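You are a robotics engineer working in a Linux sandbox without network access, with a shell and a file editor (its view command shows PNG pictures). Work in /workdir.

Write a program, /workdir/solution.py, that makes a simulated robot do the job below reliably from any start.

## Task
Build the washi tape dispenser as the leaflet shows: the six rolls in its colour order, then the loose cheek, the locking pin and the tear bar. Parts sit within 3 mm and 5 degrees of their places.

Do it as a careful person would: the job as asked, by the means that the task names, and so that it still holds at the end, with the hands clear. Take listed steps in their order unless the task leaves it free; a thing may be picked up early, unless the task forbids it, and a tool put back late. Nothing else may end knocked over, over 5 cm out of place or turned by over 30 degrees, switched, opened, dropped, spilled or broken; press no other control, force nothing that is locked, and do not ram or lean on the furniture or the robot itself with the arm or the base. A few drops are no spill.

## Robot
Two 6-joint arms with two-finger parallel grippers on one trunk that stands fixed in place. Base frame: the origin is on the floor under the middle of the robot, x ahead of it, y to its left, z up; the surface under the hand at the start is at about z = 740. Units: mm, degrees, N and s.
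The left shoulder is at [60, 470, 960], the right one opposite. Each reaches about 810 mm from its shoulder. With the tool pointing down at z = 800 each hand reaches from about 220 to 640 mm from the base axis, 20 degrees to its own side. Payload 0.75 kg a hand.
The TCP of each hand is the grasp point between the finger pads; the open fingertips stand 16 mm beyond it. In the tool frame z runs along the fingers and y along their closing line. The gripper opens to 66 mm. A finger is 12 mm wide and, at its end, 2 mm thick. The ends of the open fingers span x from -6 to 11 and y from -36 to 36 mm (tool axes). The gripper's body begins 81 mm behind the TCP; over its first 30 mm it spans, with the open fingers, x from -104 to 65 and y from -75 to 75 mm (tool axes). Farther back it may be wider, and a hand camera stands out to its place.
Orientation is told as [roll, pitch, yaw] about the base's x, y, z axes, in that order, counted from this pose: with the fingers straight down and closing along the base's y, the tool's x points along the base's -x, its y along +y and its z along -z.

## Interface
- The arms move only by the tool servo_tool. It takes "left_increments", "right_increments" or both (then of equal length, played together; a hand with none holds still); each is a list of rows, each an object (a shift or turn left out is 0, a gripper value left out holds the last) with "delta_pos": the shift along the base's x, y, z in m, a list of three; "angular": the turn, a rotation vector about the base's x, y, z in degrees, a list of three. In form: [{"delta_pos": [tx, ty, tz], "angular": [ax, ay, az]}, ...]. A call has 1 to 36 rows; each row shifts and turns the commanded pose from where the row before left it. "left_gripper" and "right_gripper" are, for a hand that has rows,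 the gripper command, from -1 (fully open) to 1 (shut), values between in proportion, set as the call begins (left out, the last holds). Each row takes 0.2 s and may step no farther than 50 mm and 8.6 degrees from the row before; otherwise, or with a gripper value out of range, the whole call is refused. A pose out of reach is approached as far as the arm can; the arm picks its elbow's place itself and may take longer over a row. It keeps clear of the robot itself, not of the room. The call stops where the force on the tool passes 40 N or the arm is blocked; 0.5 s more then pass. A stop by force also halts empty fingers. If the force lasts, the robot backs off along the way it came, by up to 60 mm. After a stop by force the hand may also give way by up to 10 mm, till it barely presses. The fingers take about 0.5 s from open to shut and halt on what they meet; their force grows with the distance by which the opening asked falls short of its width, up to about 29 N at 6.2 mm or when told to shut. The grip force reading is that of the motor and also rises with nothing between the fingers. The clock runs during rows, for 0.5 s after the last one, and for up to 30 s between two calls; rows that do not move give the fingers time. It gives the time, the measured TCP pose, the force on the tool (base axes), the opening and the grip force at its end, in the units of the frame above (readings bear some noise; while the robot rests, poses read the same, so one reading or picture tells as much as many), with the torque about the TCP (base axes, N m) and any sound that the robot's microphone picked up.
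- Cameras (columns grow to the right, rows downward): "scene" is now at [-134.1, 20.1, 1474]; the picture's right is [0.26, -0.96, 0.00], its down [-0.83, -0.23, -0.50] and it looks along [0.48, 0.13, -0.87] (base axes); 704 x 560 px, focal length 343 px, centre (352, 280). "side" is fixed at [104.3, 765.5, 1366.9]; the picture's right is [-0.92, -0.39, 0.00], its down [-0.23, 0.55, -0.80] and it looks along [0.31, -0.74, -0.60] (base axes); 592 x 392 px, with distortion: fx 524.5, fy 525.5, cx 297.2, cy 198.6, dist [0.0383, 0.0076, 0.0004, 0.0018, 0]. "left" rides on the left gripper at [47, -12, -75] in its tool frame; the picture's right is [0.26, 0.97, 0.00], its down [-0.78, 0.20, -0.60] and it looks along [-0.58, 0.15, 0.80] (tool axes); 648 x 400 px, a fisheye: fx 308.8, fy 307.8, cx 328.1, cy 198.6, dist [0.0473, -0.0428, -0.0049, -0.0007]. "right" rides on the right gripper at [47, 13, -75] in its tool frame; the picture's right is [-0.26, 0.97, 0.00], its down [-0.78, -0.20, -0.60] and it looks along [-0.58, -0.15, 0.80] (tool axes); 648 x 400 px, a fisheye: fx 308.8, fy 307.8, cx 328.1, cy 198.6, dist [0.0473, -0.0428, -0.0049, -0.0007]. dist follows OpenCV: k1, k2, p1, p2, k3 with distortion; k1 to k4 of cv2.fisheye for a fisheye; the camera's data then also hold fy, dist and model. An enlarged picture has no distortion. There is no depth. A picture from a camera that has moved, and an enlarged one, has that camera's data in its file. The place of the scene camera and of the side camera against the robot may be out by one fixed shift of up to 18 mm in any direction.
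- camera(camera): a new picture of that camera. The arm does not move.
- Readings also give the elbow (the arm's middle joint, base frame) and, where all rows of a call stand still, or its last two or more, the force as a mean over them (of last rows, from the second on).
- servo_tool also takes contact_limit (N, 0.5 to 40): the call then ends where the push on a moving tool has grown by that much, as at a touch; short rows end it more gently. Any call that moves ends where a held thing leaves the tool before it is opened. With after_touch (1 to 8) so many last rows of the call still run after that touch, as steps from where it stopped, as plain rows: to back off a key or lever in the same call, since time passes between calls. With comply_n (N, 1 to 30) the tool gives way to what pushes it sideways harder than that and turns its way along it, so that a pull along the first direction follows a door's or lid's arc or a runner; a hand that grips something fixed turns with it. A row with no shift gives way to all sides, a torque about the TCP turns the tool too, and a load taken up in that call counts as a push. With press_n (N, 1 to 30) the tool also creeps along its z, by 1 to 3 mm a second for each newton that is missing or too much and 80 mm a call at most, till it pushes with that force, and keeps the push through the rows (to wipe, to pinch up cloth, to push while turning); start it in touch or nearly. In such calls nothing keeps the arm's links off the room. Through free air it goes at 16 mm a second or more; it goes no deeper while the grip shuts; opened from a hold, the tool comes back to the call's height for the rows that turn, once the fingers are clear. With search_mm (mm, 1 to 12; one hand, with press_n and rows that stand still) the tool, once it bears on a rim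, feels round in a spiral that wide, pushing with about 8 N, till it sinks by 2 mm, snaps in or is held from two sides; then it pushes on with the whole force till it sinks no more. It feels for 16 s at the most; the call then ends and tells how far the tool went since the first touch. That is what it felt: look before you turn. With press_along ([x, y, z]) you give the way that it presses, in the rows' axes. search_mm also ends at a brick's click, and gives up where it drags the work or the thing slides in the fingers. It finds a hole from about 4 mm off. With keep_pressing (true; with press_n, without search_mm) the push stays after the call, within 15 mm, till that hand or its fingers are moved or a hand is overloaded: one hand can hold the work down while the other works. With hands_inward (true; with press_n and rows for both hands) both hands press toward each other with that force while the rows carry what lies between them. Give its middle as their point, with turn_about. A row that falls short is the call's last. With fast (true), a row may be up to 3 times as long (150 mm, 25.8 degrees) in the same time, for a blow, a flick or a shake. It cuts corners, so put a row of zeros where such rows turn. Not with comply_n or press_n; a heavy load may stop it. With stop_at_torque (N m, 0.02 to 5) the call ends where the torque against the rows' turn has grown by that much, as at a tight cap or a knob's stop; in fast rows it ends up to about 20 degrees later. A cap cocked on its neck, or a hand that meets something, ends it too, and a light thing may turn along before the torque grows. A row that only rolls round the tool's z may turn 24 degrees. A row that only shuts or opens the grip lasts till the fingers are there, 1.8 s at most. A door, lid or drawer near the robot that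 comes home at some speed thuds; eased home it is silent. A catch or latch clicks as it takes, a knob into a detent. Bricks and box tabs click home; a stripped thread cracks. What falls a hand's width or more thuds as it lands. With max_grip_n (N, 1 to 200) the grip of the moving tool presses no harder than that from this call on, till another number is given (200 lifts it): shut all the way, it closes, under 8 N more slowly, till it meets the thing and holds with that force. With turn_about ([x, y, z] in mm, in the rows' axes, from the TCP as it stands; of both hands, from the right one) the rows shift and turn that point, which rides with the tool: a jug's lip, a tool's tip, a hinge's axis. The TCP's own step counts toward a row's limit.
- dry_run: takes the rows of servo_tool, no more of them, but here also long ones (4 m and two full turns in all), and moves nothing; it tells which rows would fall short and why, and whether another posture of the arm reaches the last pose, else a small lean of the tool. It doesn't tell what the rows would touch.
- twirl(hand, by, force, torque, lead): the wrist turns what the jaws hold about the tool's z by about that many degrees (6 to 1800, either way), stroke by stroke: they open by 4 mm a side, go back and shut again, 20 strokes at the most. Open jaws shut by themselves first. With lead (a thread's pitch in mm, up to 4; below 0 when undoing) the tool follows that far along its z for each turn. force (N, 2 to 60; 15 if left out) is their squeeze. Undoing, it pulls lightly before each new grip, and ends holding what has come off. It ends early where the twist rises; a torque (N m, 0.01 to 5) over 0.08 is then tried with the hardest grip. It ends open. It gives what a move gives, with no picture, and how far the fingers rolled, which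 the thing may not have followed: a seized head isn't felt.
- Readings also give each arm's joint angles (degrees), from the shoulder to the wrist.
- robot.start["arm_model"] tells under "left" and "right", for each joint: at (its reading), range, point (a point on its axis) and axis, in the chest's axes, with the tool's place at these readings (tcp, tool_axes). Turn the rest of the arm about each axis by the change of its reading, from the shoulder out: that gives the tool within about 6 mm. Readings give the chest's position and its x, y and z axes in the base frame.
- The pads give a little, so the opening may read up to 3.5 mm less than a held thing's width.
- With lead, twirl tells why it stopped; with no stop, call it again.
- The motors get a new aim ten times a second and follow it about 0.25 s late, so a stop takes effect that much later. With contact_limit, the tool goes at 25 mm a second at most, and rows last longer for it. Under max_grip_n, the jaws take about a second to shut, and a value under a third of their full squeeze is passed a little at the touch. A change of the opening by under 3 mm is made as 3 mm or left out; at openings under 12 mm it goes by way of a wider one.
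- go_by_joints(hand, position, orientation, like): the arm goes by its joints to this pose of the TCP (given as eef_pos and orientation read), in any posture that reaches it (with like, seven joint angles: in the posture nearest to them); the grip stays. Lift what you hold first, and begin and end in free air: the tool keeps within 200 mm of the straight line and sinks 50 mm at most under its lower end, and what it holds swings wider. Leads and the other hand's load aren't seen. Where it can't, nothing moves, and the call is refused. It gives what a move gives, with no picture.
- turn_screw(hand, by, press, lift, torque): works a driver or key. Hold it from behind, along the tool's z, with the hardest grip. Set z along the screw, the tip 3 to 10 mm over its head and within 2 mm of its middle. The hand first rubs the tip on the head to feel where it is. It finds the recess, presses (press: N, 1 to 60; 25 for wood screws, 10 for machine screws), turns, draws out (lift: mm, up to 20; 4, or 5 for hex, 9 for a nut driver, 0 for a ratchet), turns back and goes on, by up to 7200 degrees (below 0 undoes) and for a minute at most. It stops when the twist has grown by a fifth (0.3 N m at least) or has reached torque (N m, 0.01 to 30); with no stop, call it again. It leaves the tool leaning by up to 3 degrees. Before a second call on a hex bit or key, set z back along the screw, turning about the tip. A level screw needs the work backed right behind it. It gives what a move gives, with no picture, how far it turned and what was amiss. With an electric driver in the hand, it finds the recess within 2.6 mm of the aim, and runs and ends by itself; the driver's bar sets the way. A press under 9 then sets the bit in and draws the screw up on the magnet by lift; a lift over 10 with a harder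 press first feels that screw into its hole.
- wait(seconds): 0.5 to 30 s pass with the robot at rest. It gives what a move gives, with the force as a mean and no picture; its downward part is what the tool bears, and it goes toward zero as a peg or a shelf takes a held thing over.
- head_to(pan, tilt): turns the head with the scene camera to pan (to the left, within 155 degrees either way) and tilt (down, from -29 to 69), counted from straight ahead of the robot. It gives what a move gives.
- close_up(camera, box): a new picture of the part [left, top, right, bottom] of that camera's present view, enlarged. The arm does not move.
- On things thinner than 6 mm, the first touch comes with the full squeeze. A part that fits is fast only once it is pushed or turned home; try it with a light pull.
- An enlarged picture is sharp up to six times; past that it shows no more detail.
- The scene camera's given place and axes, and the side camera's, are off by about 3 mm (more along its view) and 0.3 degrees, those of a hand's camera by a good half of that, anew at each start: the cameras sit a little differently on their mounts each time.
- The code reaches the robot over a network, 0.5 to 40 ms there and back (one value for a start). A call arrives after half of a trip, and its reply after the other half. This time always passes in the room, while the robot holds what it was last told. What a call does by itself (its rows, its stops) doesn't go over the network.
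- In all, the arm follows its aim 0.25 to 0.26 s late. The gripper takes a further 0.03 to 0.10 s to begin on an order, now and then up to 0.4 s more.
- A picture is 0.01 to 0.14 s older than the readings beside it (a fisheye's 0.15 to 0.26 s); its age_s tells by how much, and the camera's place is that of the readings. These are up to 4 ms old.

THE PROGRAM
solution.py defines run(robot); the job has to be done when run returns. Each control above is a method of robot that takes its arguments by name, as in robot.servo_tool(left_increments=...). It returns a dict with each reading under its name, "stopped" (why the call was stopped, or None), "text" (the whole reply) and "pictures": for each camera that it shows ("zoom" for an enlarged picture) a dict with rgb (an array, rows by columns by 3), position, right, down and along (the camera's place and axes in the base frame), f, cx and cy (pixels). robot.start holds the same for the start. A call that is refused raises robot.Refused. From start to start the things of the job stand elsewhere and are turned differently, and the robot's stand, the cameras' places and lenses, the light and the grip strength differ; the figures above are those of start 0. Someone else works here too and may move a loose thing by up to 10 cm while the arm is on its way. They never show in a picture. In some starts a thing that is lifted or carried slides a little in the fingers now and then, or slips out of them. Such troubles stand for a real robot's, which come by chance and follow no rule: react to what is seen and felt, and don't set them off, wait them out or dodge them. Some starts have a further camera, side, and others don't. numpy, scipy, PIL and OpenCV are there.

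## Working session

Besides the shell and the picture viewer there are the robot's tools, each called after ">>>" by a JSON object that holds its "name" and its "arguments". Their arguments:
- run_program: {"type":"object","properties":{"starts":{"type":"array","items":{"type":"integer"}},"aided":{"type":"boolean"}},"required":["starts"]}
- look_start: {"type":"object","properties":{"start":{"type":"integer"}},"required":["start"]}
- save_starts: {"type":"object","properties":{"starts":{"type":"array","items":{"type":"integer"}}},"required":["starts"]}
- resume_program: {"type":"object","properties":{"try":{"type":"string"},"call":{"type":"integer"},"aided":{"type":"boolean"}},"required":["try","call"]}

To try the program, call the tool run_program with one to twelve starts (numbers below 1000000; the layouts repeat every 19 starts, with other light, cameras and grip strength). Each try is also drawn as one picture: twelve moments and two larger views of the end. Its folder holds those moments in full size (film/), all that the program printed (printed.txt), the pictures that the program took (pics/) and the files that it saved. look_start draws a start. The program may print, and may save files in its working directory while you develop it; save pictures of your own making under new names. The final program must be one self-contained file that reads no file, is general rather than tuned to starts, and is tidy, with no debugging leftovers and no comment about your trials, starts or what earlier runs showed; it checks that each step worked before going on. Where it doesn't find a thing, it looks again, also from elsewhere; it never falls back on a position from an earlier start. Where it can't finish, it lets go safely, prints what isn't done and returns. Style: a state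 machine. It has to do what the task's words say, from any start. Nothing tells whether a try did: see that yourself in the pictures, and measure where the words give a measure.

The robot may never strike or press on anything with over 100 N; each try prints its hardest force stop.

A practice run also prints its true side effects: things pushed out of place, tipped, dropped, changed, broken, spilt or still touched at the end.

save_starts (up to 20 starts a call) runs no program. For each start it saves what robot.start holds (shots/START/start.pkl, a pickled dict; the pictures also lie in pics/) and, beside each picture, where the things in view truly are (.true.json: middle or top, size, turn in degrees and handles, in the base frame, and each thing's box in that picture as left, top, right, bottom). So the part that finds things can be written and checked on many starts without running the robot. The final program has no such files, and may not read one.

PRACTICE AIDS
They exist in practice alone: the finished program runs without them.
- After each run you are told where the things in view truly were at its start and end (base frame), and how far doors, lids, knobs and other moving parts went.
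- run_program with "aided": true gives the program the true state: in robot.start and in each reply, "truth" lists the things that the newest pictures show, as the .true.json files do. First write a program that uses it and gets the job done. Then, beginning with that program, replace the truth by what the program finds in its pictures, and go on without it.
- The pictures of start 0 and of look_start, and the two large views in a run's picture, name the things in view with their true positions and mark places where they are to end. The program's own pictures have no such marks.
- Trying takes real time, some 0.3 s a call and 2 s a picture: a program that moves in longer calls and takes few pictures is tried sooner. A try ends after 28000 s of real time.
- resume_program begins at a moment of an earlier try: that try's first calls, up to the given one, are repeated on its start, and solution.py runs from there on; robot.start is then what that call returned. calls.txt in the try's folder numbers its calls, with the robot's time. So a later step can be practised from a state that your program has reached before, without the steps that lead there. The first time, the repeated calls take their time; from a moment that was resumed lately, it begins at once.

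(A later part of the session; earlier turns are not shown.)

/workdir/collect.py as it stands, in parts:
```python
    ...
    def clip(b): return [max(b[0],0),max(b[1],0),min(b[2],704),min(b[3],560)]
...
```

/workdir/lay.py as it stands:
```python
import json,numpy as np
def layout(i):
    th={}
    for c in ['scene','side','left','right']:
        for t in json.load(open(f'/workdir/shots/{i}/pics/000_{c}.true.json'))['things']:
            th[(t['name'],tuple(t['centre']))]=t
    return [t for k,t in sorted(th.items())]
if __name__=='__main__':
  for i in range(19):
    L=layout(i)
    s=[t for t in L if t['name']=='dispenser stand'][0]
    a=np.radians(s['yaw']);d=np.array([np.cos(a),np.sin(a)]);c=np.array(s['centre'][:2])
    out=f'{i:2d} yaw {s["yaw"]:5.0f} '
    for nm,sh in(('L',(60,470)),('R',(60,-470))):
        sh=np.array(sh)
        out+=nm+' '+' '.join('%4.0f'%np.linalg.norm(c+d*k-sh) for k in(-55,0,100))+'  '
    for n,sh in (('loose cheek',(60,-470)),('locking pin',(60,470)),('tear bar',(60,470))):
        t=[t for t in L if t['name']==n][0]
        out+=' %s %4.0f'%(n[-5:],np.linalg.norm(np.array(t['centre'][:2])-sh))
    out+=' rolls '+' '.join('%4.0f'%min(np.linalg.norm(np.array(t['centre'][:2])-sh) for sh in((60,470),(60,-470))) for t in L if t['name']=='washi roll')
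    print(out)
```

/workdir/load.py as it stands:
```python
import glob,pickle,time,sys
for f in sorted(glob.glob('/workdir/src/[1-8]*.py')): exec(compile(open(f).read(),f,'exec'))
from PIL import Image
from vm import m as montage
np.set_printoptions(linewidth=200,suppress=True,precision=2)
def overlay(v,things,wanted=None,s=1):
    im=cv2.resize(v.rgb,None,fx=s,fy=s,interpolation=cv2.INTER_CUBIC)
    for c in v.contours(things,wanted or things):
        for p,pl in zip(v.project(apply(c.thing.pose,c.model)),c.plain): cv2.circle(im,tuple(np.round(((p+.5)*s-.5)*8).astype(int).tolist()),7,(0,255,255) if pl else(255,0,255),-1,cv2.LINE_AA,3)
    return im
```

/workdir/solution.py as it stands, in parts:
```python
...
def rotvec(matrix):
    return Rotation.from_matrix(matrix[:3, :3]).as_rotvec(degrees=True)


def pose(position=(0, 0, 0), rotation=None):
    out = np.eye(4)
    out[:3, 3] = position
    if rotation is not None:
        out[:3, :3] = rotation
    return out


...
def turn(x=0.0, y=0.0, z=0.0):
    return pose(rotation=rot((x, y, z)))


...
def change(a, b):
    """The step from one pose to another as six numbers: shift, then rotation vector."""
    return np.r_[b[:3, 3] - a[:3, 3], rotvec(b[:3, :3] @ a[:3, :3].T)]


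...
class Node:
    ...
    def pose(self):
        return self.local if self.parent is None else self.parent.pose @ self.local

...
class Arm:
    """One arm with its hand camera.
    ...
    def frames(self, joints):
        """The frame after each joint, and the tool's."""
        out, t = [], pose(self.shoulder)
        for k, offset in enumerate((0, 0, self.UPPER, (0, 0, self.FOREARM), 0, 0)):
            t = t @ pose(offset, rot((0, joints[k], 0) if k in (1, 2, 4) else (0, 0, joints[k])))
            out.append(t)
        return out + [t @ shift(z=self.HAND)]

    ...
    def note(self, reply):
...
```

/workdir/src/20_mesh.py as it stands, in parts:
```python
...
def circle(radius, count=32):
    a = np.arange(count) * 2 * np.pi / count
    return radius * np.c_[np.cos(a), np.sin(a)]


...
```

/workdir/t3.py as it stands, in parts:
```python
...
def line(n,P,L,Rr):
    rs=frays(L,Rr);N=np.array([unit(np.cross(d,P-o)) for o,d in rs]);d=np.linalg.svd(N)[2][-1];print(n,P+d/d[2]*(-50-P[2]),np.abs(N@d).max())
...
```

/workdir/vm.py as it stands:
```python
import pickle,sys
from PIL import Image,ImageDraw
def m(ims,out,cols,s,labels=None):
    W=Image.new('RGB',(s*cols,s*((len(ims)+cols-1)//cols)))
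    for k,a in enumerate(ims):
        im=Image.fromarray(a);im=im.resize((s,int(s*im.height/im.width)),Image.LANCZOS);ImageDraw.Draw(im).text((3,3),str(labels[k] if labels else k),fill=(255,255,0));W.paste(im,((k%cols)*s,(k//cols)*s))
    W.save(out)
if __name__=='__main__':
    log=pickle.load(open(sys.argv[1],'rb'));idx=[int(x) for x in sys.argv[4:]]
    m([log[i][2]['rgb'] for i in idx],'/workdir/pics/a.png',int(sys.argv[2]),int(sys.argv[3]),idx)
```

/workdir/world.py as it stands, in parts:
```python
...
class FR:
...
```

```bash
cd /workdir/runs/012_start0 && ls | head -8 && head -90 dev.txt | cut -c1-210
```

```text
calls.txt
dev.txt
film
film.png
moves.pkl
o001_all.jpg
o002_scene.jpg
o003_right.jpg
   0.0 == survey  call 0
   6.7 travel left 28 miss [-0.9  0.6  3.8 -0.6 -0.3 -0.3]
  14.1 travel right 32 miss [ 1.4 -0.3  5.9  0.9 -0.6  0.1]
  15.3 found 1 [-0.   0.  -7.7 -0.3  0.1 -0. ] missing []
  15.3 == choose  call 14
  15.3 inspect 2
  15.3 == draw_near blue roll call 16
  37.7 travel right 47 miss [ -7.   -2.7 -14.1  -1.5  -0.7   0.1]
  37.7 look 3 c20  | stand 0.97/1516 [ 1.8 -1.9 -0.5  2.1 -0.3 -0.5]  w 56.0
  43.3 look 4 c25  | stand 0.97/1668 [ 0.5  0.6  1.4  0.2 -0.2  0. ]  w 56.0
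  53.8   feel False 8 [-0.4  2.5  0.2  0.3 -0.2  0.1] F [4.5, 6.1, 0.4]
  53.8 TROUBLE Trouble('the fingers are held up at the stand')
  53.8 == recover blue roll call 34
  62.0   feel True 6 [-0.4  0.6  1.2  0.1 -0.   0.3] F [0.6, 0.3, -2.2]
  74.3 travel right 47 miss [ 2.9 -0.5 16.8  1.6 -1.7 -0.3]
  74.3 found 5 [-0.   0.  -7.9 -0.3  0.1 -0. ] missing []
  74.3 == choose blue roll call 54
  74.3 inspect 6
  74.3 == prepare blue roll call 56
  74.3 plan right 1.1 stand [-51.8   7.   55.2] lean 10 10 cpu 0.8
  74.3 == pick blue roll call 56
  88.4 travel right 33 miss [-8.7 -4.5 -8.1 -2.1  1.9  0.6]
  88.4 look 7 c58  | blue roll 0.87/517 [-3.7 -1.5 -1.   0.2  0.4 -0.4]  w 62.0
  94.1 look 8 c63  | blue roll 0.86/537 [ 0.5  0.4 -0.4  0.   0.  -0. ]  w 62.0
 108.3   feel True 8 [ 0.3 -0.3  1.  -0.3 -0.1 -0.1] F [-3.1, -2.9, 0.6]
 113.3   feel True 3 [-0.4  0.  -0.6 -0.1  0.  -0.1] F [2.6, 3.9, -3.8]
 113.3 look 9 c80  | blue roll 0.93/762 [ 0.5 -1.4 -0.5  0.3  0.   0.4]  w 42.8
 113.3 == carry blue roll call 80
 120.8 travel right 31 miss [ 2.1  1.4 -3.4 -0.9 -0.8 -0.7]
 120.8 look 10 c82  | blue roll 0.78/658 [ 0.  -0.4 -0.1  0.1  0.   0.1] | stand 0.98/1319 [-2.8 -1.6 -2.2 -0.7  0.6 -0.3] at [88.1  7.2 93. ] w 42.8
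 120.8 == insert blue roll call 82
 125.5   feel False 4 [-5.4  3.4 32.7 -1.1 -0.2 -0.9] F [-0.6, -3.1, 0.1]
 125.5 look 11 c87  | blue roll 0.83/695 [ 0.2 -0.1  0.2  0.  -0.2 -0. ] | stand 0.98/1364 [-0.5  0.1 -0.4 -0.   0.  -0. ] at [90.3  5.5 88.1] w 42.8
 137.3   feel True 10 [-0.2 -0.3  0.4  0.2 -0.1  0.2] F [-1.4, -3.3, 0.7]
 137.3 look 12 c98  | blue roll 0.91/757 [-0.1  0.2 -0.1 -0.   0.   0. ] | stand 0.96/1290 [ 0.4 -0.1 -0.3 -0.1  0.1 -0.1] at [83.8  7.3 56.2] w 42.8
 142.1   feel False 4 [-33.4   8.6  -1.9  -0.3   0.3   0.3] F [1.1, 0.3, -1.1]
 142.1 look 13 c103  | blue roll 0.87/578 [ 0.2  0.1 -0.2 -0.   0.1 -0.1] | stand 0.96/1324 [-0.2 -0.  -0.3 -0.   0.  -0. ] at [81.4  9.1 54.4] w 42.8
 153.9   feel True 10 [-0.6 -0.2  0.3 -0.2  0.2 -0. ] F [0.4, 0.3, -1.7]
 153.9 look 14 c114  | blue roll 0.85/493 [ 0.6 -0.1 -1.2  0.1 -0.8  0.1] | stand 0.96/1459 [-0.7 -0.3 -0.2 -0.1  0.1 -0.1] at [47.8  7.8 57.3] w 42.8
 155.4   feel True 1 [ 0.3  0.1 -0.4  0.1 -0.1  0.3] F [-0.1, 2.8, 1.6]
 155.4 look 15 c116  | blue roll 0.82/473 [-0.1  0.3 -0.  -0.  -0.2 -0.1] | stand 0.96/1484 [ 0.1  0.4 -0.1  0.  -0.1 -0. ] at [46.9  6.6 55.4] w 42.8
 182.1   feel True 23 [-0.4 -0.2  0.3  0.  -0.2  0.3] F [-4.5, -6.5, 0.8]
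 182.1 look 16 c140  | blue roll 0.82/349 [-0.5 -0.1  1.2  0.   0.7  0. ] | stand 0.92/2016 [-0.  -1.4  0.6  0.1  0.5  0.1] at [-41.7   8.5  55.3] w 42.8
 186.1   feel True 3 [ 0.1  0.5  1.2  0.1  0.1 -0. ] F [5.9, 7.2, -2.9]
 186.1 look 17 c144  | blue roll 0.87/380 [ 0.   0.1 -0.2 -0.  -0.1 -0.2] | stand 0.91/1837 [ 0.   0.1  0.1 -0.2  0.   0. ] at [-41.7   6.5  57.1] w 42.8
 189.9   feel True 3 [ 0.2  0.5 -1.2 -0.2  0.2 -0. ] F [-7.6, -8.9, 1.8]
 189.9 look 18 c148  | blue roll 0.81/355 [-0.1 -0.2  0.1  0.1 -0.1 -0. ] | stand 0.92/2008 [-0.1 -0.3  0.1 -0.1  0.1  0. ] at [-41.7   6.6  54.4] w 42.8
 196.0   feel True 5 [ 0.   1.8  0.6  0.2 -0.1  0.1] F [0.6, 2.6, -4.9]
 196.0 look 19 c154  | blue roll 0.88/148 [-0.1 -0.  -0.  -0.   0.   0.1] | stand 0.91/1767 [-0.2 -0.1  0.2 -0.1 -0.   0. ] at [-51.1   5.4  56. ] w 42.8
 199.8   feel True 3 [-0.6  0.3 -0.1 -0.1 -0.1  0.1] F [-7.2, -7.4, 1.2]
 199.8 look 20 c158  | blue roll 0.89/149 [ 0.2  0.   0.1 -0.   0.1  0. ] | stand 0.92/1814 [-0.2  0.2 -0.2  0.1  0.  -0. ] at [-51.    6.9  54.8] w 42.8
 199.8 == release blue roll call 158
 205.8   feel False 4 [  5.2   0.9 -14.3   0.6  -0.6  -0.1] F [-3.9, -4.3, -1.7]
 219.1 travel right 52 miss [-2.7 -3.4  3.   0.3 -4.  -0.7]
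 219.1 == choose blue roll call 166
 219.1 inspect 21 blue roll [1.  0.3 0.6]
 219.1 == prepare yellow roll call 168
 219.1 plan left 0.9 stand [-36.3   7.   55.2] lean 10 13 cpu 1.4
 219.1 == pick yellow roll call 168
 230.0 travel left 37 miss [-5.2  1.9 -5.3  2.3  0.4 -0.5]
 230.0 look 22 c171  | yellow roll 0.42/287 [-1.  -6.7  0.  -2.  -1.6  0.7]  w 62.0
 230.0 TROUBLE Trouble('the yellow roll is not where it was')
 230.0 == recover yellow roll call 171
 236.3   feel True 3 [-0.3  0.4 -0.4  0.   0.1  0.2] F [0.8, -0.2, -3.5]
 246.5 travel left 37 miss [ 2.  -0.9  4.2 -2.  -1.9  0. ]
 246.5 found 23 [ 0.   0.  -7.  -0.3  0.2 -0. ] missing []
 246.5 == choose yellow roll call 187
 246.5 inspect 24 blue roll [1.2 0.3 0.8]
 246.5 == prepare yellow roll call 189
 246.5 plan left 0.9 stand [-36.3   7.   55.2] lean 10 13 cpu 1.5
 246.5 == pick yellow roll call 189
 262.5 travel left 38 miss [-4.1  0.1 -3.2  2.3 -0.2 -0.8]
 262.5 look 25 c192  | yellow roll 0.45/305 [-1.3 -8.1 -0.2 -1.9 -0.9  0.8]  w 62.0
 262.5 TROUBLE Trouble('the yellow roll is not where it was')
 262.5 == recover yellow roll call 192
 270.8   feel True 5 [ 0.3 -0.4 -0.5  0.1  0.1  0.1] F [-0.8, 0.5, -2.5]
 281.1 travel left 37 miss [ 0.1 -2.4  3.6 -2.2 -2.1  0. ]
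 281.1 found 26 [ 0.   0.  -6.2 -0.3  0.3 -0. ] missing []
 281.1 == choose yellow roll call 210
 281.1 inspect 27 blue roll [1.3 0.3 0.9]
 281.1 == prepare yellow roll call 212
 281.1 plan left 0.9 stand [-36.3   7.   55.2] lean 10 13 cpu 1.4
 281.1 == pick yellow roll call 212
 297.0 travel left 38 miss [-4.   0.9 -4.6  2.1  0.1 -0.8]
 297.0 look 28 c215  | yellow roll 0.45/307 [-2.4 -8.  -0.3 -1.8 -0.9  0.7]  w 62.0
 297.0 TROUBLE Trouble('the yellow roll is not where it was')
 297.0 == recover yellow roll call 215
 306.5   feel True 6 [ 0.3 -0.6 -0.1  0.   0.1 -0. ] F [-0.1, 1.0, -3.3]
 316.8 travel left 37 miss [ 1.  -2.2  4.6 -1.9 -2.3  0.3]
 316.8 found 29 [ 0.   0.  -5.7 -0.3  0.3 -0. ] missing []
```

```bash
cd /workdir && cat > ov.py <<'E'
import sys,glob,numpy as np
from PIL import Image
from vm import m
d=glob.glob(f'/workdir/runs/{sys.argv[1]}*')[0];cols,s=int(sys.argv[2]),int(sys.argv[3]);ns=sys.argv[4:]
m([np.array(Image.open(glob.glob(f'{d}/o{int(n):03d}_*')[0])) for n in ns],'/workdir/pics/a.png',cols,s,ns)
E
python3 ov.py 012 3 520 22 3 7 10 13 19
cat > mv.py <<'E'
import sys,glob,pickle,numpy as np
np.set_printoptions(linewidth=220,suppress=True,precision=2,floatmode='fixed',sign=' ')
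M=pickle.load(open(glob.glob(f'/workdir/runs/{sys.argv[1]}*')[0]+'/moves.pkl','rb'))
for n,t,q0,g,q,sag,play,way,k,a,held,F,e in M:
    if float(sys.argv[2])<=t<=float(sys.argv[3]):
        c=g+sag+way*play
        print(n[0],'%6.1f %2d'%(t,k),'want',(g-q0)[:5].clip(-9,9),'miss',(g-q)[:5],'c-q',(c-q)[:5],'pl',play[[1,2,4]])
E
python3 mv.py 012 37 54;  python3 mv.py 012 120 160
```

```text
r   37.7 47 want [ 9.00  9.00 -9.00 -1.05 -5.51] miss [-0.94  0.12 -3.00  1.46  2.01] c-q [-0.01  1.31 -2.54  0.36  1.06] pl [ 0.90  0.45  0.42]
r   39.9  3 want [-0.31  4.37 -3.33  0.40 -0.01] miss [-0.14  0.05  0.04 -0.24 -0.53] c-q [-0.34  1.36 -2.50  0.61  1.38] pl [ 0.90  0.45  0.42]
r   41.0  1 want [-0.14  0.01  0.12 -0.23 -0.59] miss [ 0.07 -0.12 -0.07  0.08  0.10] c-q [-0.28  1.02 -1.67  0.35  0.99] pl [ 0.90  0.45  0.24]
r   42.1  1 want [ 0.06 -0.13 -0.06  0.08  0.09] miss [ 0.00 -0.18  0.63 -0.04 -0.52] c-q [ 0.02 -0.74 -1.90  0.60  0.89] pl [ 0.90  0.43  0.21]
r   43.3  1 want [ 0.00 -0.18  0.63 -0.04 -0.53] miss [ 0.02 -0.13  0.32 -0.05  0.13] c-q [-0.09 -0.87 -1.13  0.29  0.60] pl [ 0.90  0.23  0.21]
r   44.7  1 want [-0.01  0.24  0.48  0.03 -0.11] miss [-0.01  0.31 -0.42 -0.12  0.40] c-q [-0.18  1.24 -1.55  0.47  1.00] pl [ 0.90  0.33  0.21]
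r   45.8  1 want [-0.00  0.45  0.23 -0.02 -0.63] miss [-0.00  0.24 -0.34 -0.04  0.29] c-q [-0.16  1.47 -1.89  0.18  1.29] pl [ 1.00  0.33  0.21]
r   47.1  1 want [-0.01  0.70 -0.12 -0.06 -0.34] miss [-0.01 -0.24  0.36  0.03  0.10] c-q [-0.23  1.23 -2.01  0.21  1.24] pl [ 1.00  0.33  0.21]
r   48.2  1 want [-0.01  0.23  0.55  0.01 -0.52] miss [ 0.00 -0.19  0.45  0.03 -0.44] c-q [-0.25  1.04 -1.20  0.45  0.80] pl [ 1.00  0.28  0.21]
r   49.4  1 want [-0.00  0.30  0.61  0.00 -1.04] miss [ 0.01  0.25 -0.23  0.01 -0.09] c-q [-0.13  1.29 -1.73  0.42  1.01] pl [ 1.00  0.33  0.21]
r   50.5  1 want [ 0.01  0.75 -0.10 -0.02 -0.67] miss [-0.15  0.34 -0.17  0.14  0.34] c-q [-0.20  1.62 -2.48  0.38  1.35] pl [ 1.00  0.33  0.21]
r   51.7  1 want [-0.15  0.33 -0.15  0.14  0.33] miss [ 0.05 -0.09 -0.10 -0.19 -0.08] c-q [-0.26  1.51 -2.57  0.42  1.49] pl [ 1.00  0.38  0.21]
r   52.8  1 want [ 0.05 -0.10 -0.08 -0.18 -0.10] miss [-0.08 -0.15  0.65 -0.14 -0.07] c-q [-0.06 -0.65 -1.92  0.14  1.00] pl [ 1.00  0.38  0.21]
r  120.8 31 want [ 9.00  9.00 -9.00  0.71  9.00] miss [-0.25 -1.30  1.61  1.08 -1.13] c-q [ 0.32 -0.38  2.29 -1.21 -3.25] pl [ 0.89  0.39  0.21]
r  122.3  1 want [-0.11  0.21  0.52  0.06 -0.94] miss [-0.09 -0.13 -0.08 -0.13 -0.01] c-q [ 0.07 -0.51  2.22 -0.95 -3.27] pl [ 0.89  0.39  0.21]
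r  123.4  1 want [-0.09 -0.12 -0.09 -0.12  0.01] miss [ 0.03 -0.17  0.55  0.08 -0.30] c-q [ 0.16 -2.45  1.98 -1.16 -3.23] pl [ 0.89  0.39  0.21]
r  124.6  1 want [ 0.03 -0.16  0.54  0.09 -0.29] miss [-0.12 -0.10  0.38 -0.33 -0.10] c-q [ 0.36 -2.55  2.65 -1.21 -3.52] pl [ 0.95  0.34  0.21]
r  127.0  1 want [-0.12  0.20  0.54 -0.01 -0.92] miss [-0.01 -0.24  0.10 -0.12  0.02] c-q [ 0.16 -0.56  2.40 -1.26 -3.23] pl [ 0.95  0.39  0.21]
r  128.1  1 want [-0.13 -0.01  0.62 -0.13 -0.87] miss [-0.04 -0.01  0.17 -0.11 -0.20] c-q [ 0.12 -2.25  2.57 -1.34 -3.43] pl [ 0.95  0.39  0.21]
r  129.3  1 want [-0.16  0.22  0.67 -0.13 -1.09] miss [-0.04 -0.10  0.15  0.08 -0.10] c-q [ 0.09 -0.67  2.70 -1.24 -3.48] pl [ 0.95  0.39  0.21]
r  130.4  1 want [-0.16  0.15  0.62  0.06 -0.98] miss [ 0.00  0.04 -0.04 -0.02 -0.26] c-q [ 0.09 -0.63  2.66 -1.01 -3.74] pl [ 0.95  0.39  0.21]
r  131.6  1 want [-0.11  0.30  0.42 -0.04 -1.14] miss [-0.04  0.23 -0.76  0.10  0.79] c-q [ 0.06 -0.40  1.91 -1.17 -2.83] pl [ 0.95  0.39  0.21]
r  132.7  1 want [-0.16  0.50 -0.32  0.08 -0.07] miss [ 0.11 -0.05 -0.31 -0.26  0.22] c-q [ 0.16 -0.46  1.41 -1.19 -3.26] pl [ 0.95  0.39  0.21]
r  133.9  1 want [ 0.11 -0.05 -0.32 -0.26  0.24] miss [ 0.14 -0.08 -0.19 -0.15  0.11] c-q [ 0.53 -2.42  1.38 -1.42 -2.80] pl [ 0.95  0.44  0.21]
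r  135.0  1 want [ 0.14 -0.07 -0.19 -0.15  0.11] miss [ 0.07 -0.04  0.04 -0.13 -0.17] c-q [ 0.49 -2.46  1.45 -1.48 -2.97] pl [ 0.97  0.44  0.25]
r  136.2  1 want [-0.05  0.24  0.46 -0.15 -1.04] miss [-0.01  0.29 -0.43 -0.09  0.39] c-q [ 0.13 -0.23  1.91 -1.53 -3.05] pl [ 0.97  0.44  0.25]
r  137.3  1 want [-0.00  0.29 -0.43 -0.09  0.41] miss [ 0.00  0.26 -0.42  0.01  0.39] c-q [ 0.26  0.03  0.97 -1.51 -2.49] pl [ 1.07  0.39  0.21]
r  138.8  1 want [-0.49  0.10 -0.20  0.02  0.01] miss [-0.00 -0.23 -0.07 -0.17 -0.14] c-q [ 0.14 -0.21  1.17 -1.38 -2.87] pl [ 1.07  0.44  0.26]
r  140.0  1 want [ 0.00 -0.23 -0.08 -0.17 -0.12] miss [ 0.01 -0.23  0.44  0.18  0.13] c-q [ 0.32 -2.58  1.61 -1.36 -3.26] pl [ 1.07  0.44  0.26]
r  141.1  1 want [ 0.01 -0.23  0.43  0.18  0.15] miss [-0.15 -0.07 -0.26 -0.07  0.02] c-q [ 0.30 -2.65  1.96 -1.27 -2.80] pl [ 1.15  0.44  0.22]
r  143.6  1 want [-0.52  0.10 -0.25  0.01  0.00] miss [-0.16 -0.41 -0.06  0.13 -0.01] c-q [-0.03 -0.30  1.23 -1.18 -2.98] pl [ 1.15  0.39  0.22]
r  144.7  1 want [-0.16 -0.40 -0.07  0.14  0.01] miss [ 0.13 -0.22  0.38 -0.20  0.06] c-q [ 0.23 -2.72  1.61 -1.34 -2.76] pl [ 1.15  0.39  0.22]
r  145.9  1 want [-0.40 -0.10  0.10 -0.18  0.09] miss [ 0.04  0.25 -0.45  0.21  0.17] c-q [ 0.18 -2.47  1.72 -1.28 -2.54] pl [ 1.22  0.39  0.22]
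r  147.0  1 want [-0.48  0.38 -0.75  0.22  0.20] miss [-0.04 -0.36  0.30 -0.05 -0.30] c-q [ 0.13 -0.39  1.63 -1.20 -2.86] pl [ 1.22  0.34  0.22]
r  148.2  1 want [-0.56 -0.22 -0.02 -0.04 -0.26] miss [ 0.03 -0.30  0.25  0.06 -0.42] c-q [ 0.16 -2.88  1.74 -1.39 -3.58] pl [ 1.11  0.29  0.22]
r  149.3  1 want [-0.49 -0.15 -0.09  0.08 -0.37] miss [-0.01 -0.01 -0.06 -0.04  0.03] c-q [ 0.16 -2.88  1.59 -1.18 -3.27] pl [ 1.21  0.29  0.27]
r  150.5  1 want [-0.52  0.15 -0.41 -0.01  0.09] miss [-0.01  0.23 -0.44  0.03  0.35] c-q [ 0.14 -0.23  1.16 -1.39 -2.37] pl [ 1.21  0.29  0.27]
r  151.6  1 want [-0.53  0.39 -0.81  0.05  0.42] miss [ 0.03  0.26 -0.70 -0.14  0.25] c-q [ 0.17  0.02  0.73 -1.29 -2.33] pl [ 1.29  0.29  0.32]
r  152.8  1 want [ 0.03  0.26 -0.71 -0.14  0.27] miss [-0.14 -0.18 -0.01  0.21 -0.47] c-q [ 0.35 -0.16  1.27 -1.28 -2.91] pl [ 1.29  0.29  0.32]
r  153.9  1 want [-0.14 -0.18 -0.01  0.21 -0.46] miss [-0.01 -0.10  0.27 -0.16 -0.48] c-q [ 0.15 -2.83  1.60 -1.31 -3.70] pl [ 1.29  0.29  0.32]
r  155.4  1 want [ 0.29  0.02  0.39 -1.15 -0.76] miss [ 0.01  0.02 -0.15  0.06  0.27] c-q [ 0.47 -0.17  1.85 -1.42 -3.10] pl [ 1.32  0.29  0.37]
r  156.9  1 want [-0.52  0.16 -0.32  0.02  0.06] miss [-0.04  0.11 -0.34 -0.01  0.07] c-q [ 0.12 -0.06  0.94 -1.18 -2.41] pl [ 1.33  0.29  0.37]
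r  158.1  1 want [-0.55  0.28 -0.69  0.02  0.15] miss [-0.38 -0.09 -0.15  0.06 -0.19] c-q [-0.25 -0.15  0.97 -1.12 -2.60] pl [ 1.33  0.34  0.40]
r  159.2  1 want [-0.37 -0.09 -0.15  0.07 -0.18] miss [ 0.01 -0.07  0.22  0.03  0.25] c-q [ 0.10 -2.88  1.19 -1.08 -3.10] pl [ 1.33  0.34  0.40]
```

View /workdir/pics/a.png

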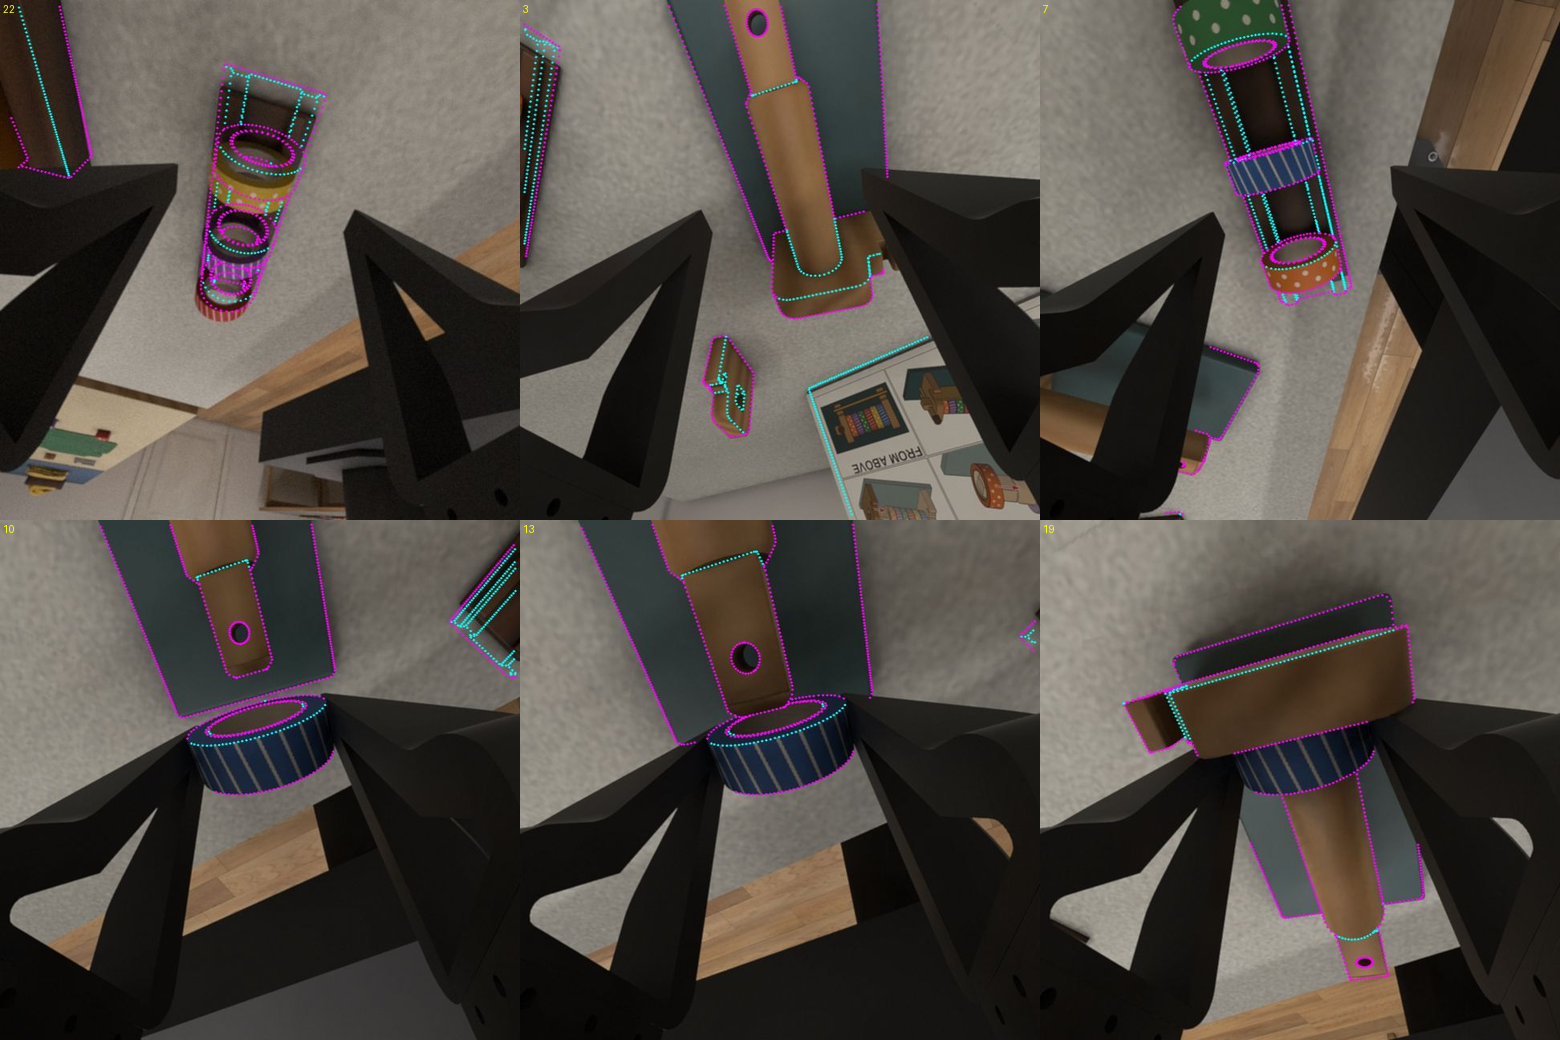

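```bash
cd /workdir && cat > plot.py <<'E'
import numpy as np,cv2
def plot(series,w=520,h=300,title='',lines=False,xr=None,yr=None):
    im=np.full((h,w,3),255,np.uint8);X=np.concatenate([s[0] for s in series]);Y=np.concatenate([s[1] for s in series])
    x0,x1=xr or (X.min(),X.max());y0,y1=yr or (Y.min(),Y.max());x1+=1e-9;y1+=1e-9
    P=lambda x,y:(int(40+(x-x0)/(x1-x0)*(w-50)),int(h-18-(y-y0)/(y1-y0)*(h-36)))
    for k in range(5):
        y=y0+(y1-y0)*k/4;cv2.line(im,P(x0,y),P(x1,y),(225,225,225));cv2.putText(im,'%.2f'%y,(0,P(x0,y)[1]+4),0,.35,(0,0,0))
        x=x0+(x1-x0)*k/4;cv2.line(im,P(x,y0),P(x,y1),(225,225,225));cv2.putText(im,'%.1f'%x,(P(x,y0)[0]-14,h-4),0,.35,(0,0,0))
    cols=[(255,0,0),(0,0,255),(0,150,0),(200,0,200),(0,0,0),(230,140,0)]
    for s,c in zip(series,cols):
        pts=[P(x,y) for x,y in zip(*s)]
        for p in pts: cv2.circle(im,p,2,c,-1)
        if lines and len(pts)>1: cv2.polylines(im,[np.array(pts)],False,c,1)
    cv2.putText(im,title,(45,12),0,.45,(0,0,0));return im
def sheet(ims,cols,out='/workdir/pics/a.png'):
    ims=ims+[np.full_like(ims[0],255)]*(-len(ims)%cols)
    cv2.imwrite(out,np.vstack([np.hstack(ims[i:i+cols]) for i in range(0,len(ims),cols)])[...,::-1])
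E
cat > mv2.py <<'E'
import sys,glob,pickle,numpy as np
from plot import *
M=pickle.load(open(glob.glob(f'/workdir/runs/{sys.argv[1]}*')[0]+'/moves.pkl','rb'))
M=[m for m in M if m[0]==sys.argv[2] and float(sys.argv[3])<m[1]<float(sys.argv[4])]
t=np.array([m[1] for m in M]);e=np.array([m[3]+m[5]+m[7]*m[6]-m[4] for m in M]);d=np.array([m[4]-m[2] for m in M])
sheet([plot([(t[s],e[s,j]) for s in(d[:,j]>.06,d[:,j]<-.06,abs(d[:,j])<=.06)],title='joint %d c-q red:+ blue:- green:still'%j,w=780) for j in range(6)],2)
E
python3 mv2.py 012 right 30 210; sed -n 82,90p runs/012_start0/calls.txt | cut -c1-600
```

```text
82 120.8 s close_up
83 122.3 s servo_tool
84 123.4 s servo_tool
85 124.6 s servo_tool
86 125.5 s servo_tool
87 125.5 s close_up
88 127.0 s servo_tool
89 128.1 s servo_tool
90 129.3 s servo_tool
```

View /workdir/pics/a.png

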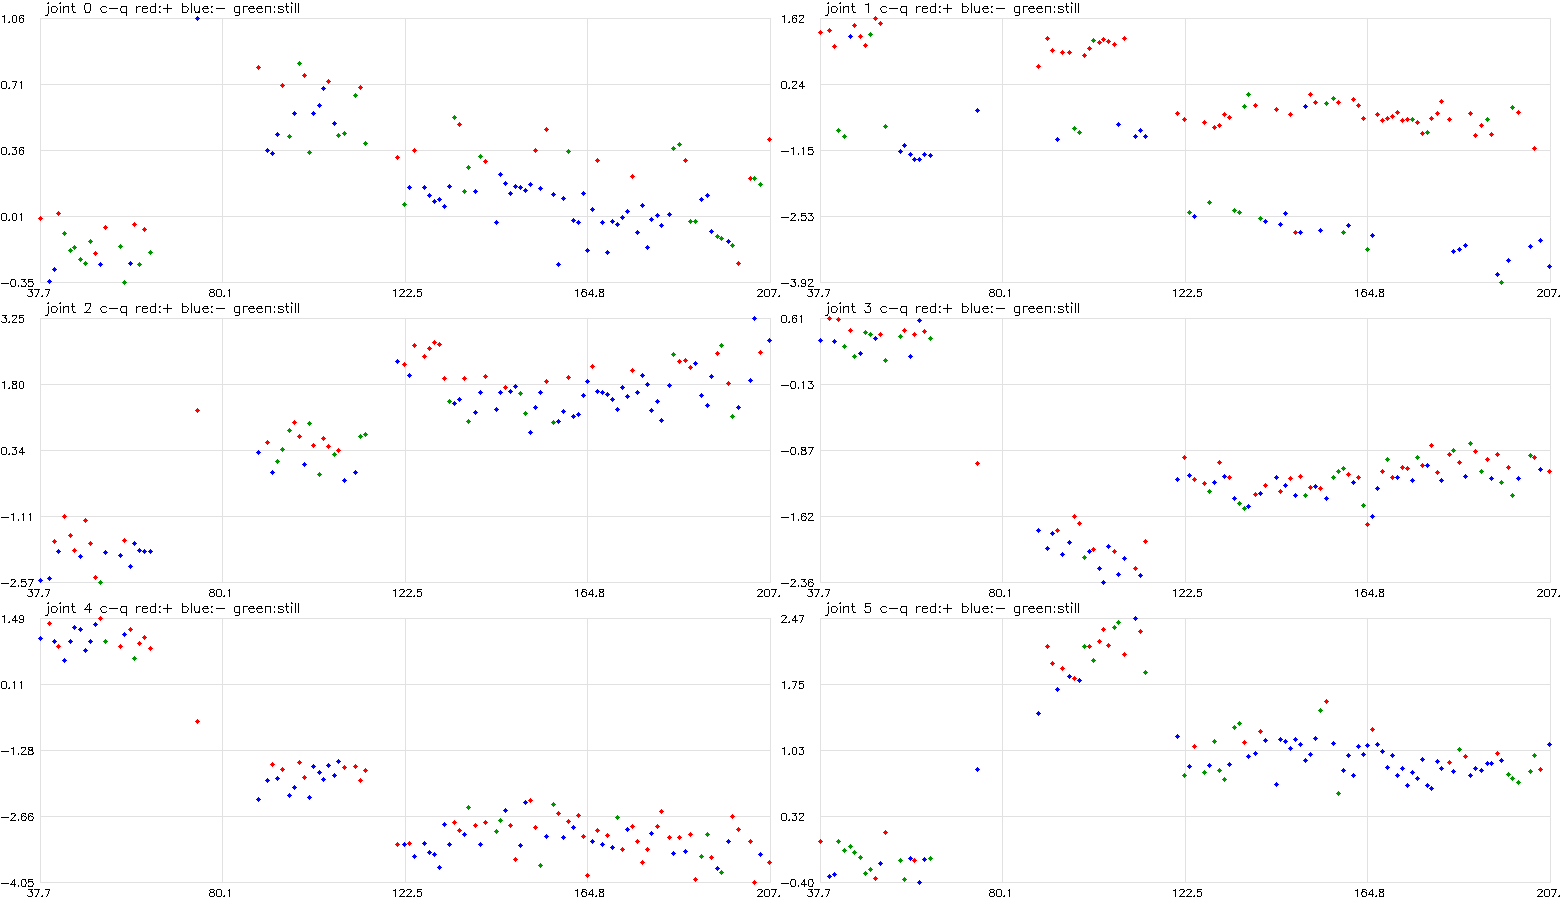

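```bash
cd /workdir && cat > exp.py <<'E'
def run(robot):
    np.set_printoptions(linewidth=200, suppress=True, precision=2)
    a=Arm(robot,'right')
    def call(rows):
        r=robot.servo_tool(right_increments=[{'delta_pos':[x/1000 for x in s[:3]],'angular':list(s[3:])} for s in rows]);a.note(r);return r
    Z=[(0,)*6]
    call([(0,-20,-5,0,0,0)]*8+Z*2)
    P=a.tool.pose.copy()
    def show(t): print(t,change(P,a.tool.pose))
    call([(0,0,0,2,0,0)]*8+[(0,0,0,0,0,5)]*8+[(0,0,0,-2,0,0)]*8+[(0,0,0,0,0,-5)]*8+Z*2);show('commutator')
    print('exact',rotvec(turn(z=-40)@turn(x=-16)@turn(z=40)@turn(x=16)))
    call([(0,0,0,0,0,5)]*8+[(0,0,0,2,0,0)]*8+[(0,0,0,0,0,-5)]*8+[(0,0,0,-2,0,0)]*8+Z*2);show('undone')
    for k in range(4):
        call(([(0,0,0,4,0,6)]*4+[(0,0,0,-4,0,-6)]*4)*4+Z*2);show('euler')
    for k in range(4):
        call(([(25,0,0,0,0,0)]*4+[(-25,0,0,0,0,0)]*4)*4+Z*2);show('shift')
    for k in range(4):
        call(Z*3);show('still')
    for still in (0,1,4):
        out=[]
        for k in range(14):
            q=a.joints.copy();s=3 if still!=1 else -3
            call([(s,0,0,0,0,0)]+Z*still);out.append(np.r_[change(a.frames(q)[-1],a.frames(a.joints)[-1]),a.joints-q])
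        print('steps',still);print(np.array(out[5:]))
E
cat src/[1-6]*.py exp.py > solution.py
```

```text
(no output)
```

>>> {"name": "run_program", "arguments": {"starts": [0]}}

```text
start 0: the program ran to its end; ended at 126 s after 57 calls; force stops 0; side effects: none; picture: runs/013_start0/film.png
truly, at the start (base frame, mm): dispenser stand middle [383.0, -12.0, 782.0], turned 162.0 degrees; washi roll middle [288.0, -195.0, 767.0], turned -67.0 degrees; washi roll middle [380.0, 260.0, 767.0], turned -74.0 degrees; washi roll middle [350.0, 366.0, 767.0], turned -74.0 degrees; washi roll middle [309.0, -246.0, 767.0], turned -67.0 degrees; washi roll middle [365.0, 313.0, 767.0], turned -74.0 degrees; washi roll middle [267.0, -144.0, 767.0], turned -67.0 degrees; loose cheek middle [549.0, -203.0, 776.0], turned -105.0 degrees; locking pin middle [532.0, 168.0, 790.0], turned -76.0 degrees; tear bar middle [507.0, 263.0, 776.0], turned -76.0 degrees; roll rest middle [288.0, -195.0, 745.0], turned -67.0 degrees; roll rest middle [365.0, 313.0, 745.0], turned -74.0 degrees; parts block middle [513.0, 241.0, 753.0], turned -76.0 degrees; leaflet middle [729.0, 47.0, 873.0], turned -83.0 degrees
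truly, at the end (base frame, mm): dispenser stand middle [383.0, -12.0, 782.0], turned 162.0 degrees; washi roll middle [288.0, -195.0, 767.0], turned -67.0 degrees; washi roll middle [380.0, 260.0, 767.0], turned -74.0 degrees; washi roll middle [350.0, 366.0, 767.0], turned -74.0 degrees; washi roll middle [309.0, -246.0, 767.0], turned -67.0 degrees; washi roll middle [365.0, 313.0, 767.0], turned -74.0 degrees; washi roll middle [267.0, -144.0, 767.0], turned -67.0 degrees; loose cheek middle [549.0, -203.0, 776.0], turned -105.0 degrees; locking pin middle [532.0, 168.0, 790.0], turned -76.0 degrees; tear bar middle [507.0, 263.0, 776.0], turned -76.0 degrees; roll rest middle [288.0, -195.0, 745.0], turned -67.0 degrees; roll rest middle [365.0, 313.0, 745.0], turned -74.0 degrees; parts block middle [513.0, 241.0, 753.0], turned -76.0 degrees; leaflet middle [729.0, 47.0, 873.0], turned -83.0 degrees
  0.09]
euler [-2.9  -3.19  4.7   0.72 -0.66 -0.11]
euler [-3.31 -3.29  3.91  1.18 -0.78 -0.04]
shift [ 1.1  -1.69  1.8   0.41  0.22  0.01]
shift [-0.81 -1.2   0.49  0.43  0.2  -0.02]
shift [ 1.29 -1.21  0.1   0.43  0.2  -0.02]
shift [ 0.31 -1.19 -0.1   0.39  0.26 -0.02]
still [ 0.01 -1.3  -0.2   0.41  0.23 -0.01]
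still [-0.09 -1.39 -0.3   0.4   0.25 -0.02]
still [-0.2  -1.4  -0.5   0.4   0.25 -0.01]
still [-0.3  -1.49 -0.5   0.38  0.25 -0.  ]
steps 0
[[ 3.78 -0.41 -0.5   0.01 -0.02 -0.   -0.4   0.56 -0.54 -0.   -0.04 -0.4 ]
 [ 3.01  0.51  0.69  0.02 -0.03 -0.1  -0.2   0.46 -0.67  0.    0.18 -0.1 ]
 [ 2.49 -0.31  0.2   0.02 -0.01  0.01 -0.27  0.33 -0.43  0.01  0.08 -0.29]
 [ 3.6   0.99 -0.4  -0.    0.03  0.01 -0.18  0.69 -0.73  0.01  0.07 -0.19]
 [ 2.3  -0.98  0.1  -0.04  0.01  0.04 -0.32  0.28 -0.36 -0.03  0.11 -0.36]
 [ 3.49  0.4  -0.3   0.    0.    0.03 -0.24  0.6  -0.65  0.    0.06 -0.27]
 [ 3.01 -0.3   0.6   0.02 -0.07  0.01 -0.28  0.37 -0.56 -0.02  0.13 -0.29]
 [ 2.7   0.2  -0.99 -0.02  0.08 -0.01 -0.2   0.54 -0.46  0.02  0.   -0.21]
 [ 2.88 -0.5  -0.6  -0.04  0.07 -0.05 -0.3   0.49 -0.47  0.    0.07 -0.25]]
steps 1
[[-3.09 -0.49  0.19 -0.   -0.   -0.    0.19 -0.53  0.61 -0.   -0.07  0.2 ]
 [-3.1   0.8   0.19  0.02 -0.02  0.04  0.38 -0.43  0.48  0.01 -0.07  0.34]
 [-3.11 -0.8   0.21 -0.06  0.01 -0.    0.18 -0.54  0.6  -0.05 -0.02  0.2 ]
 [-2.91 -0.5   0.69  0.01 -0.03 -0.01  0.19 -0.55  0.52 -0.    0.    0.19]
 [-2.98  0.8  -0.    0.07 -0.08 -0.02  0.37 -0.45  0.53  0.03 -0.18  0.38]
 [-2.81 -0.99 -0.3  -0.08  0.04 -0.02  0.14 -0.46  0.6  -0.04 -0.06  0.17]
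 [-3.19  0.69 -0.39  0.01  0.04  0.03  0.38 -0.38  0.52  0.04 -0.12  0.33]
 [-2.61 -0.1   1.3   0.1  -0.19  0.02  0.24 -0.61  0.44 -0.02 -0.04  0.22]
 [-2.99  1.    0.31  0.    0.01  0.01  0.43 -0.37  0.36  0.02  0.02  0.41]]
steps 4
[[ 3.5   0.6   0.5   0.02 -0.09 -0.   -0.21  0.52 -0.7  -0.03  0.09 -0.2 ]
 [ 2.31 -0.9  -0.41 -0.    0.08 -0.09 -0.36  0.34 -0.31  0.04  0.04 -0.29]
 [ 3.49  0.99  0.5   0.05 -0.1   0.02 -0.16  0.54 -0.73 -0.01  0.08 -0.18]
 [ 2.8   0.31 -0.4  -0.02 -0.01  0.01 -0.19  0.49 -0.49 -0.02  0.01 -0.19]
 [ 3.48 -0.8  -0.5  -0.04  0.06  0.04 -0.41  0.54 -0.54 -0.    0.07 -0.46]
 [ 2.83  0.3  -0.29  0.01 -0.01  0.   -0.2   0.47 -0.51  0.    0.02 -0.2 ]
 [ 3.29  0.19 -0.21  0.03 -0.05  0.03 -0.25  0.5  -0.57 -0.    0.   -0.27]
 [ 2.41  0.32  0.4  -0.04  0.03 -0.02 -0.14  0.42 -0.58 -0.02  0.22 -0.12]
 [ 2.98 -0.51 -0.09  0.01 -0.02 -0.   -0.31  0.42 -0.49 -0.01  0.06 -0.3 ]]
```

```bash
cd /workdir && head -8 runs/013_start0/printed.txt
```

```text
commutator [-0.31 -0.59 -0.6   3.93 10.38 -1.45]
exact [ 3.7  10.17 -1.43]
undone [-3.11 -2.99  4.7   0.88 -0.69 -0.03]
euler [-2.91 -3.1   4.29  1.02 -0.76  0.01]
euler [-3.89 -3.6   4.2   0.89 -0.65  0.09]
euler [-2.9  -3.19  4.7   0.72 -0.66 -0.11]
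euler [-3.31 -3.29  3.91  1.18 -0.78 -0.04]
shift [ 1.1  -1.69  1.8   0.41  0.22  0.01]
```

```bash
cd /workdir && grep -c NOTE runs/012_start0/dev.txt; python3 - <<'E'
from load import *
from world import FR
M=pickle.load(open('runs/012_start0/moves.pkl','rb'))
A={n:Arm(FR(0),n) for n in('left','right')}
for n,t,q0,g,q,sag,play,way,k,a,held,F,e in sorted(M,key=lambda m:m[0]):
    if k>6:
        c=g+sag+way*play
        print(n[0],'%6.1f %2d'%(t,k),q.round(),'c-q-play',c-q-way*play,'cart',change(A[n].frames(q)[-1],A[n].frames(c-way*play)[-1]))
E
```

```text
0
l    6.7 28 [ -4. -25. 119.  -1.  85.  -4.] c-q-play [-0.62  0.49  0.36  0.57 -0.51 -0.97] cart [ 0.92 -0.59 -3.82  0.59  0.29  0.3 ]
l  230.0 37 [ -39.   25.  101.    9.   64. -149.] c-q-play [ 0.36 -0.3   0.13 -0.99 -1.36  0.33] cart [ 2.61 -3.23  0.48 -1.68 -0.54  0.46]
l  246.5 37 [ -4. -25. 120.  -2.  84.  -3.] c-q-play [-0.9   0.29  0.54  0.93 -0.85 -0.99] cart [ 1.09 -0.51 -4.01  0.89 -0.06  0.04]
l  262.5 38 [ -40.   24.  101.    9.   63. -150.] c-q-play [ 0.39 -0.35  0.53 -1.08 -1.71  0.59] cart [ 1.41 -2.47 -0.93 -1.76 -0.39  0.24]
l  281.1 37 [ -4. -26. 120.  -2.  83.  -4.] c-q-play [-0.63  0.49  0.48  0.8  -0.99 -0.52] cart [ 2.11  0.09 -4.5   0.78 -0.06 -0.15]
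l  297.0 38 [ -40.   24.  102.    9.   63. -150.] c-q-play [ 0.43 -0.28  0.4  -0.89 -1.7   0.66] cart [ 2.51 -2.3  -0.79 -1.68 -0.52  0.1 ]
l  316.8 37 [ -4. -26. 120.  -2.  83.  -4.] c-q-play [-0.48  0.4   0.45  0.87 -0.69 -0.3 ] cart [ 1.18  1.   -4.03  0.87  0.11 -0.24]
l  333.8 38 [ -39.   25.  102.    9.   62. -149.] c-q-play [ 0.59 -0.29  0.09 -1.17 -1.08  0.87] cart [ 2.6  -1.86  0.69 -1.63 -0.17  0.31]
l  352.4 37 [ -4. -25. 119.  -2.  84.  -3.] c-q-play [-0.59  0.1   0.54  0.95 -0.58 -0.8 ] cart [ 0.05  0.91 -3.3   0.93  0.01  0.15]
l  368.2 38 [ -40.   24.  102.   10.   62. -150.] c-q-play [ 0.41 -0.59  0.64 -0.97 -1.68  0.78] cart [ 1.43 -1.98  0.42 -1.76 -0.49  0.01]
l  386.8 37 [ -4. -25. 120.  -2.  84.  -3.] c-q-play [-0.65  0.47  0.35  0.97 -0.87 -0.9 ] cart [ 2.24  0.55 -3.75  0.93 -0.09  0.19]
l  399.5 26 [-29.  12. 122. -10.  39.  54.] c-q-play [-0.67 -0.02  0.04  1.59 -1.81 -1.84] cart [ 4.63 -2.68  0.35  0.19 -1.91  0.23]
l  418.0 22 [ -5. -24. 119.   1.  84.  -6.] c-q-play [-0.58  0.31  0.68  0.64 -1.07 -0.8 ] cart [ 1.47 -0.31 -4.7   0.6  -0.16  0.14]
l  429.5 25 [-29.  12. 123. -10.  38.  53.] c-q-play [-0.76 -0.02  0.22  1.85 -1.48 -1.91] cart [ 2.28 -1.62 -0.61  0.54 -1.51 -0.01]
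l  444.4 22 [ -5. -25. 120.   1.  83.  -6.] c-q-play [-0.25  0.29  0.41  0.53 -0.59 -0.59] cart [ 0.87  0.73 -3.29  0.52  0.05  0.27]
l  455.9 25 [-29.  11. 123. -10.  38.  53.] c-q-play [-0.81  0.21 -0.08  1.93 -1.55 -2.  ] cart [ 3.92 -2.57 -0.73  0.52 -1.67 -0.01]
l  472.2 22 [ -5. -25. 119.   1.  84.  -6.] c-q-play [-0.29  0.45  0.79  0.71 -1.28 -0.65] cart [ 1.99  1.06 -5.9   0.68 -0.11  0.27]
l  484.0 25 [-29.  12. 123. -10.  37.  53.] c-q-play [-0.71 -0.02  0.43  1.97 -1.52 -1.82] cart [ 1.46 -0.58 -1.35  0.66 -1.44 -0.14]
l  497.9 22 [ -5. -24. 119.   1.  83.  -6.] c-q-play [-0.52  0.26  0.53  0.93 -0.8  -0.77] cart [ 1.12  0.97 -3.74  0.89 -0.1   0.15]
r   14.1 32 [  4. -24. 119.   1.  85.   4.] c-q-play [ 0.84  0.29  0.91 -0.85 -0.52  1.04] cart [-1.42  0.31 -5.92 -0.9   0.61 -0.13]
r   37.7 47 [55. 46. 57. -2. 78. 73.] c-q-play [-0.11  0.41 -2.09  0.61  1.48 -0.11] cart [ 1.31  3.61  6.66  0.49  0.37 -0.16]
r   74.3 47 [  5. -24. 116.   0.  88.   5.] c-q-play [ 1.19  0.73  0.89 -1.03 -0.89  1.03] cart [ 0.74  1.32 -7.58 -1.1   0.61  0.22]
r   88.4 33 [ 57.  20. 110. -10.  60. -51.] c-q-play [ 0.67 -0.44  0.61 -1.66 -2.1   1.64] cart [ 2.7   4.22  0.09  1.16 -2.22  0.44]
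r  120.8 31 [ 68.  45.  64. -14.  74. -90.] c-q-play [ 0.32 -1.27  1.9  -1.02 -3.04  1.01] cart [ 1.03  3.92  2.93  2.11 -1.61  0.38]
r  219.1 52 [  6. -27. 121.  -1.  83.   6.] c-q-play [ 0.93  1.05  1.09 -1.16 -1.32  1.13] cart [ 1.73 -0.07 -9.71 -1.18  0.65 -0.06]
r  514.5 50 [  56.   51.   51.  -11.   81. -105.] c-q-play [ 0.2  -2.24  2.69 -0.71 -3.3   0.63] cart [ 2.15  3.18  8.35  2.09 -2.1   0.37]
r  552.3 50 [  6. -26. 120.  -1.  83.   7.] c-q-play [ 0.44  0.94  1.19 -1.03 -1.21  0.64] cart [ 0.94 -1.69 -9.9  -1.09  0.78 -0.08]
```

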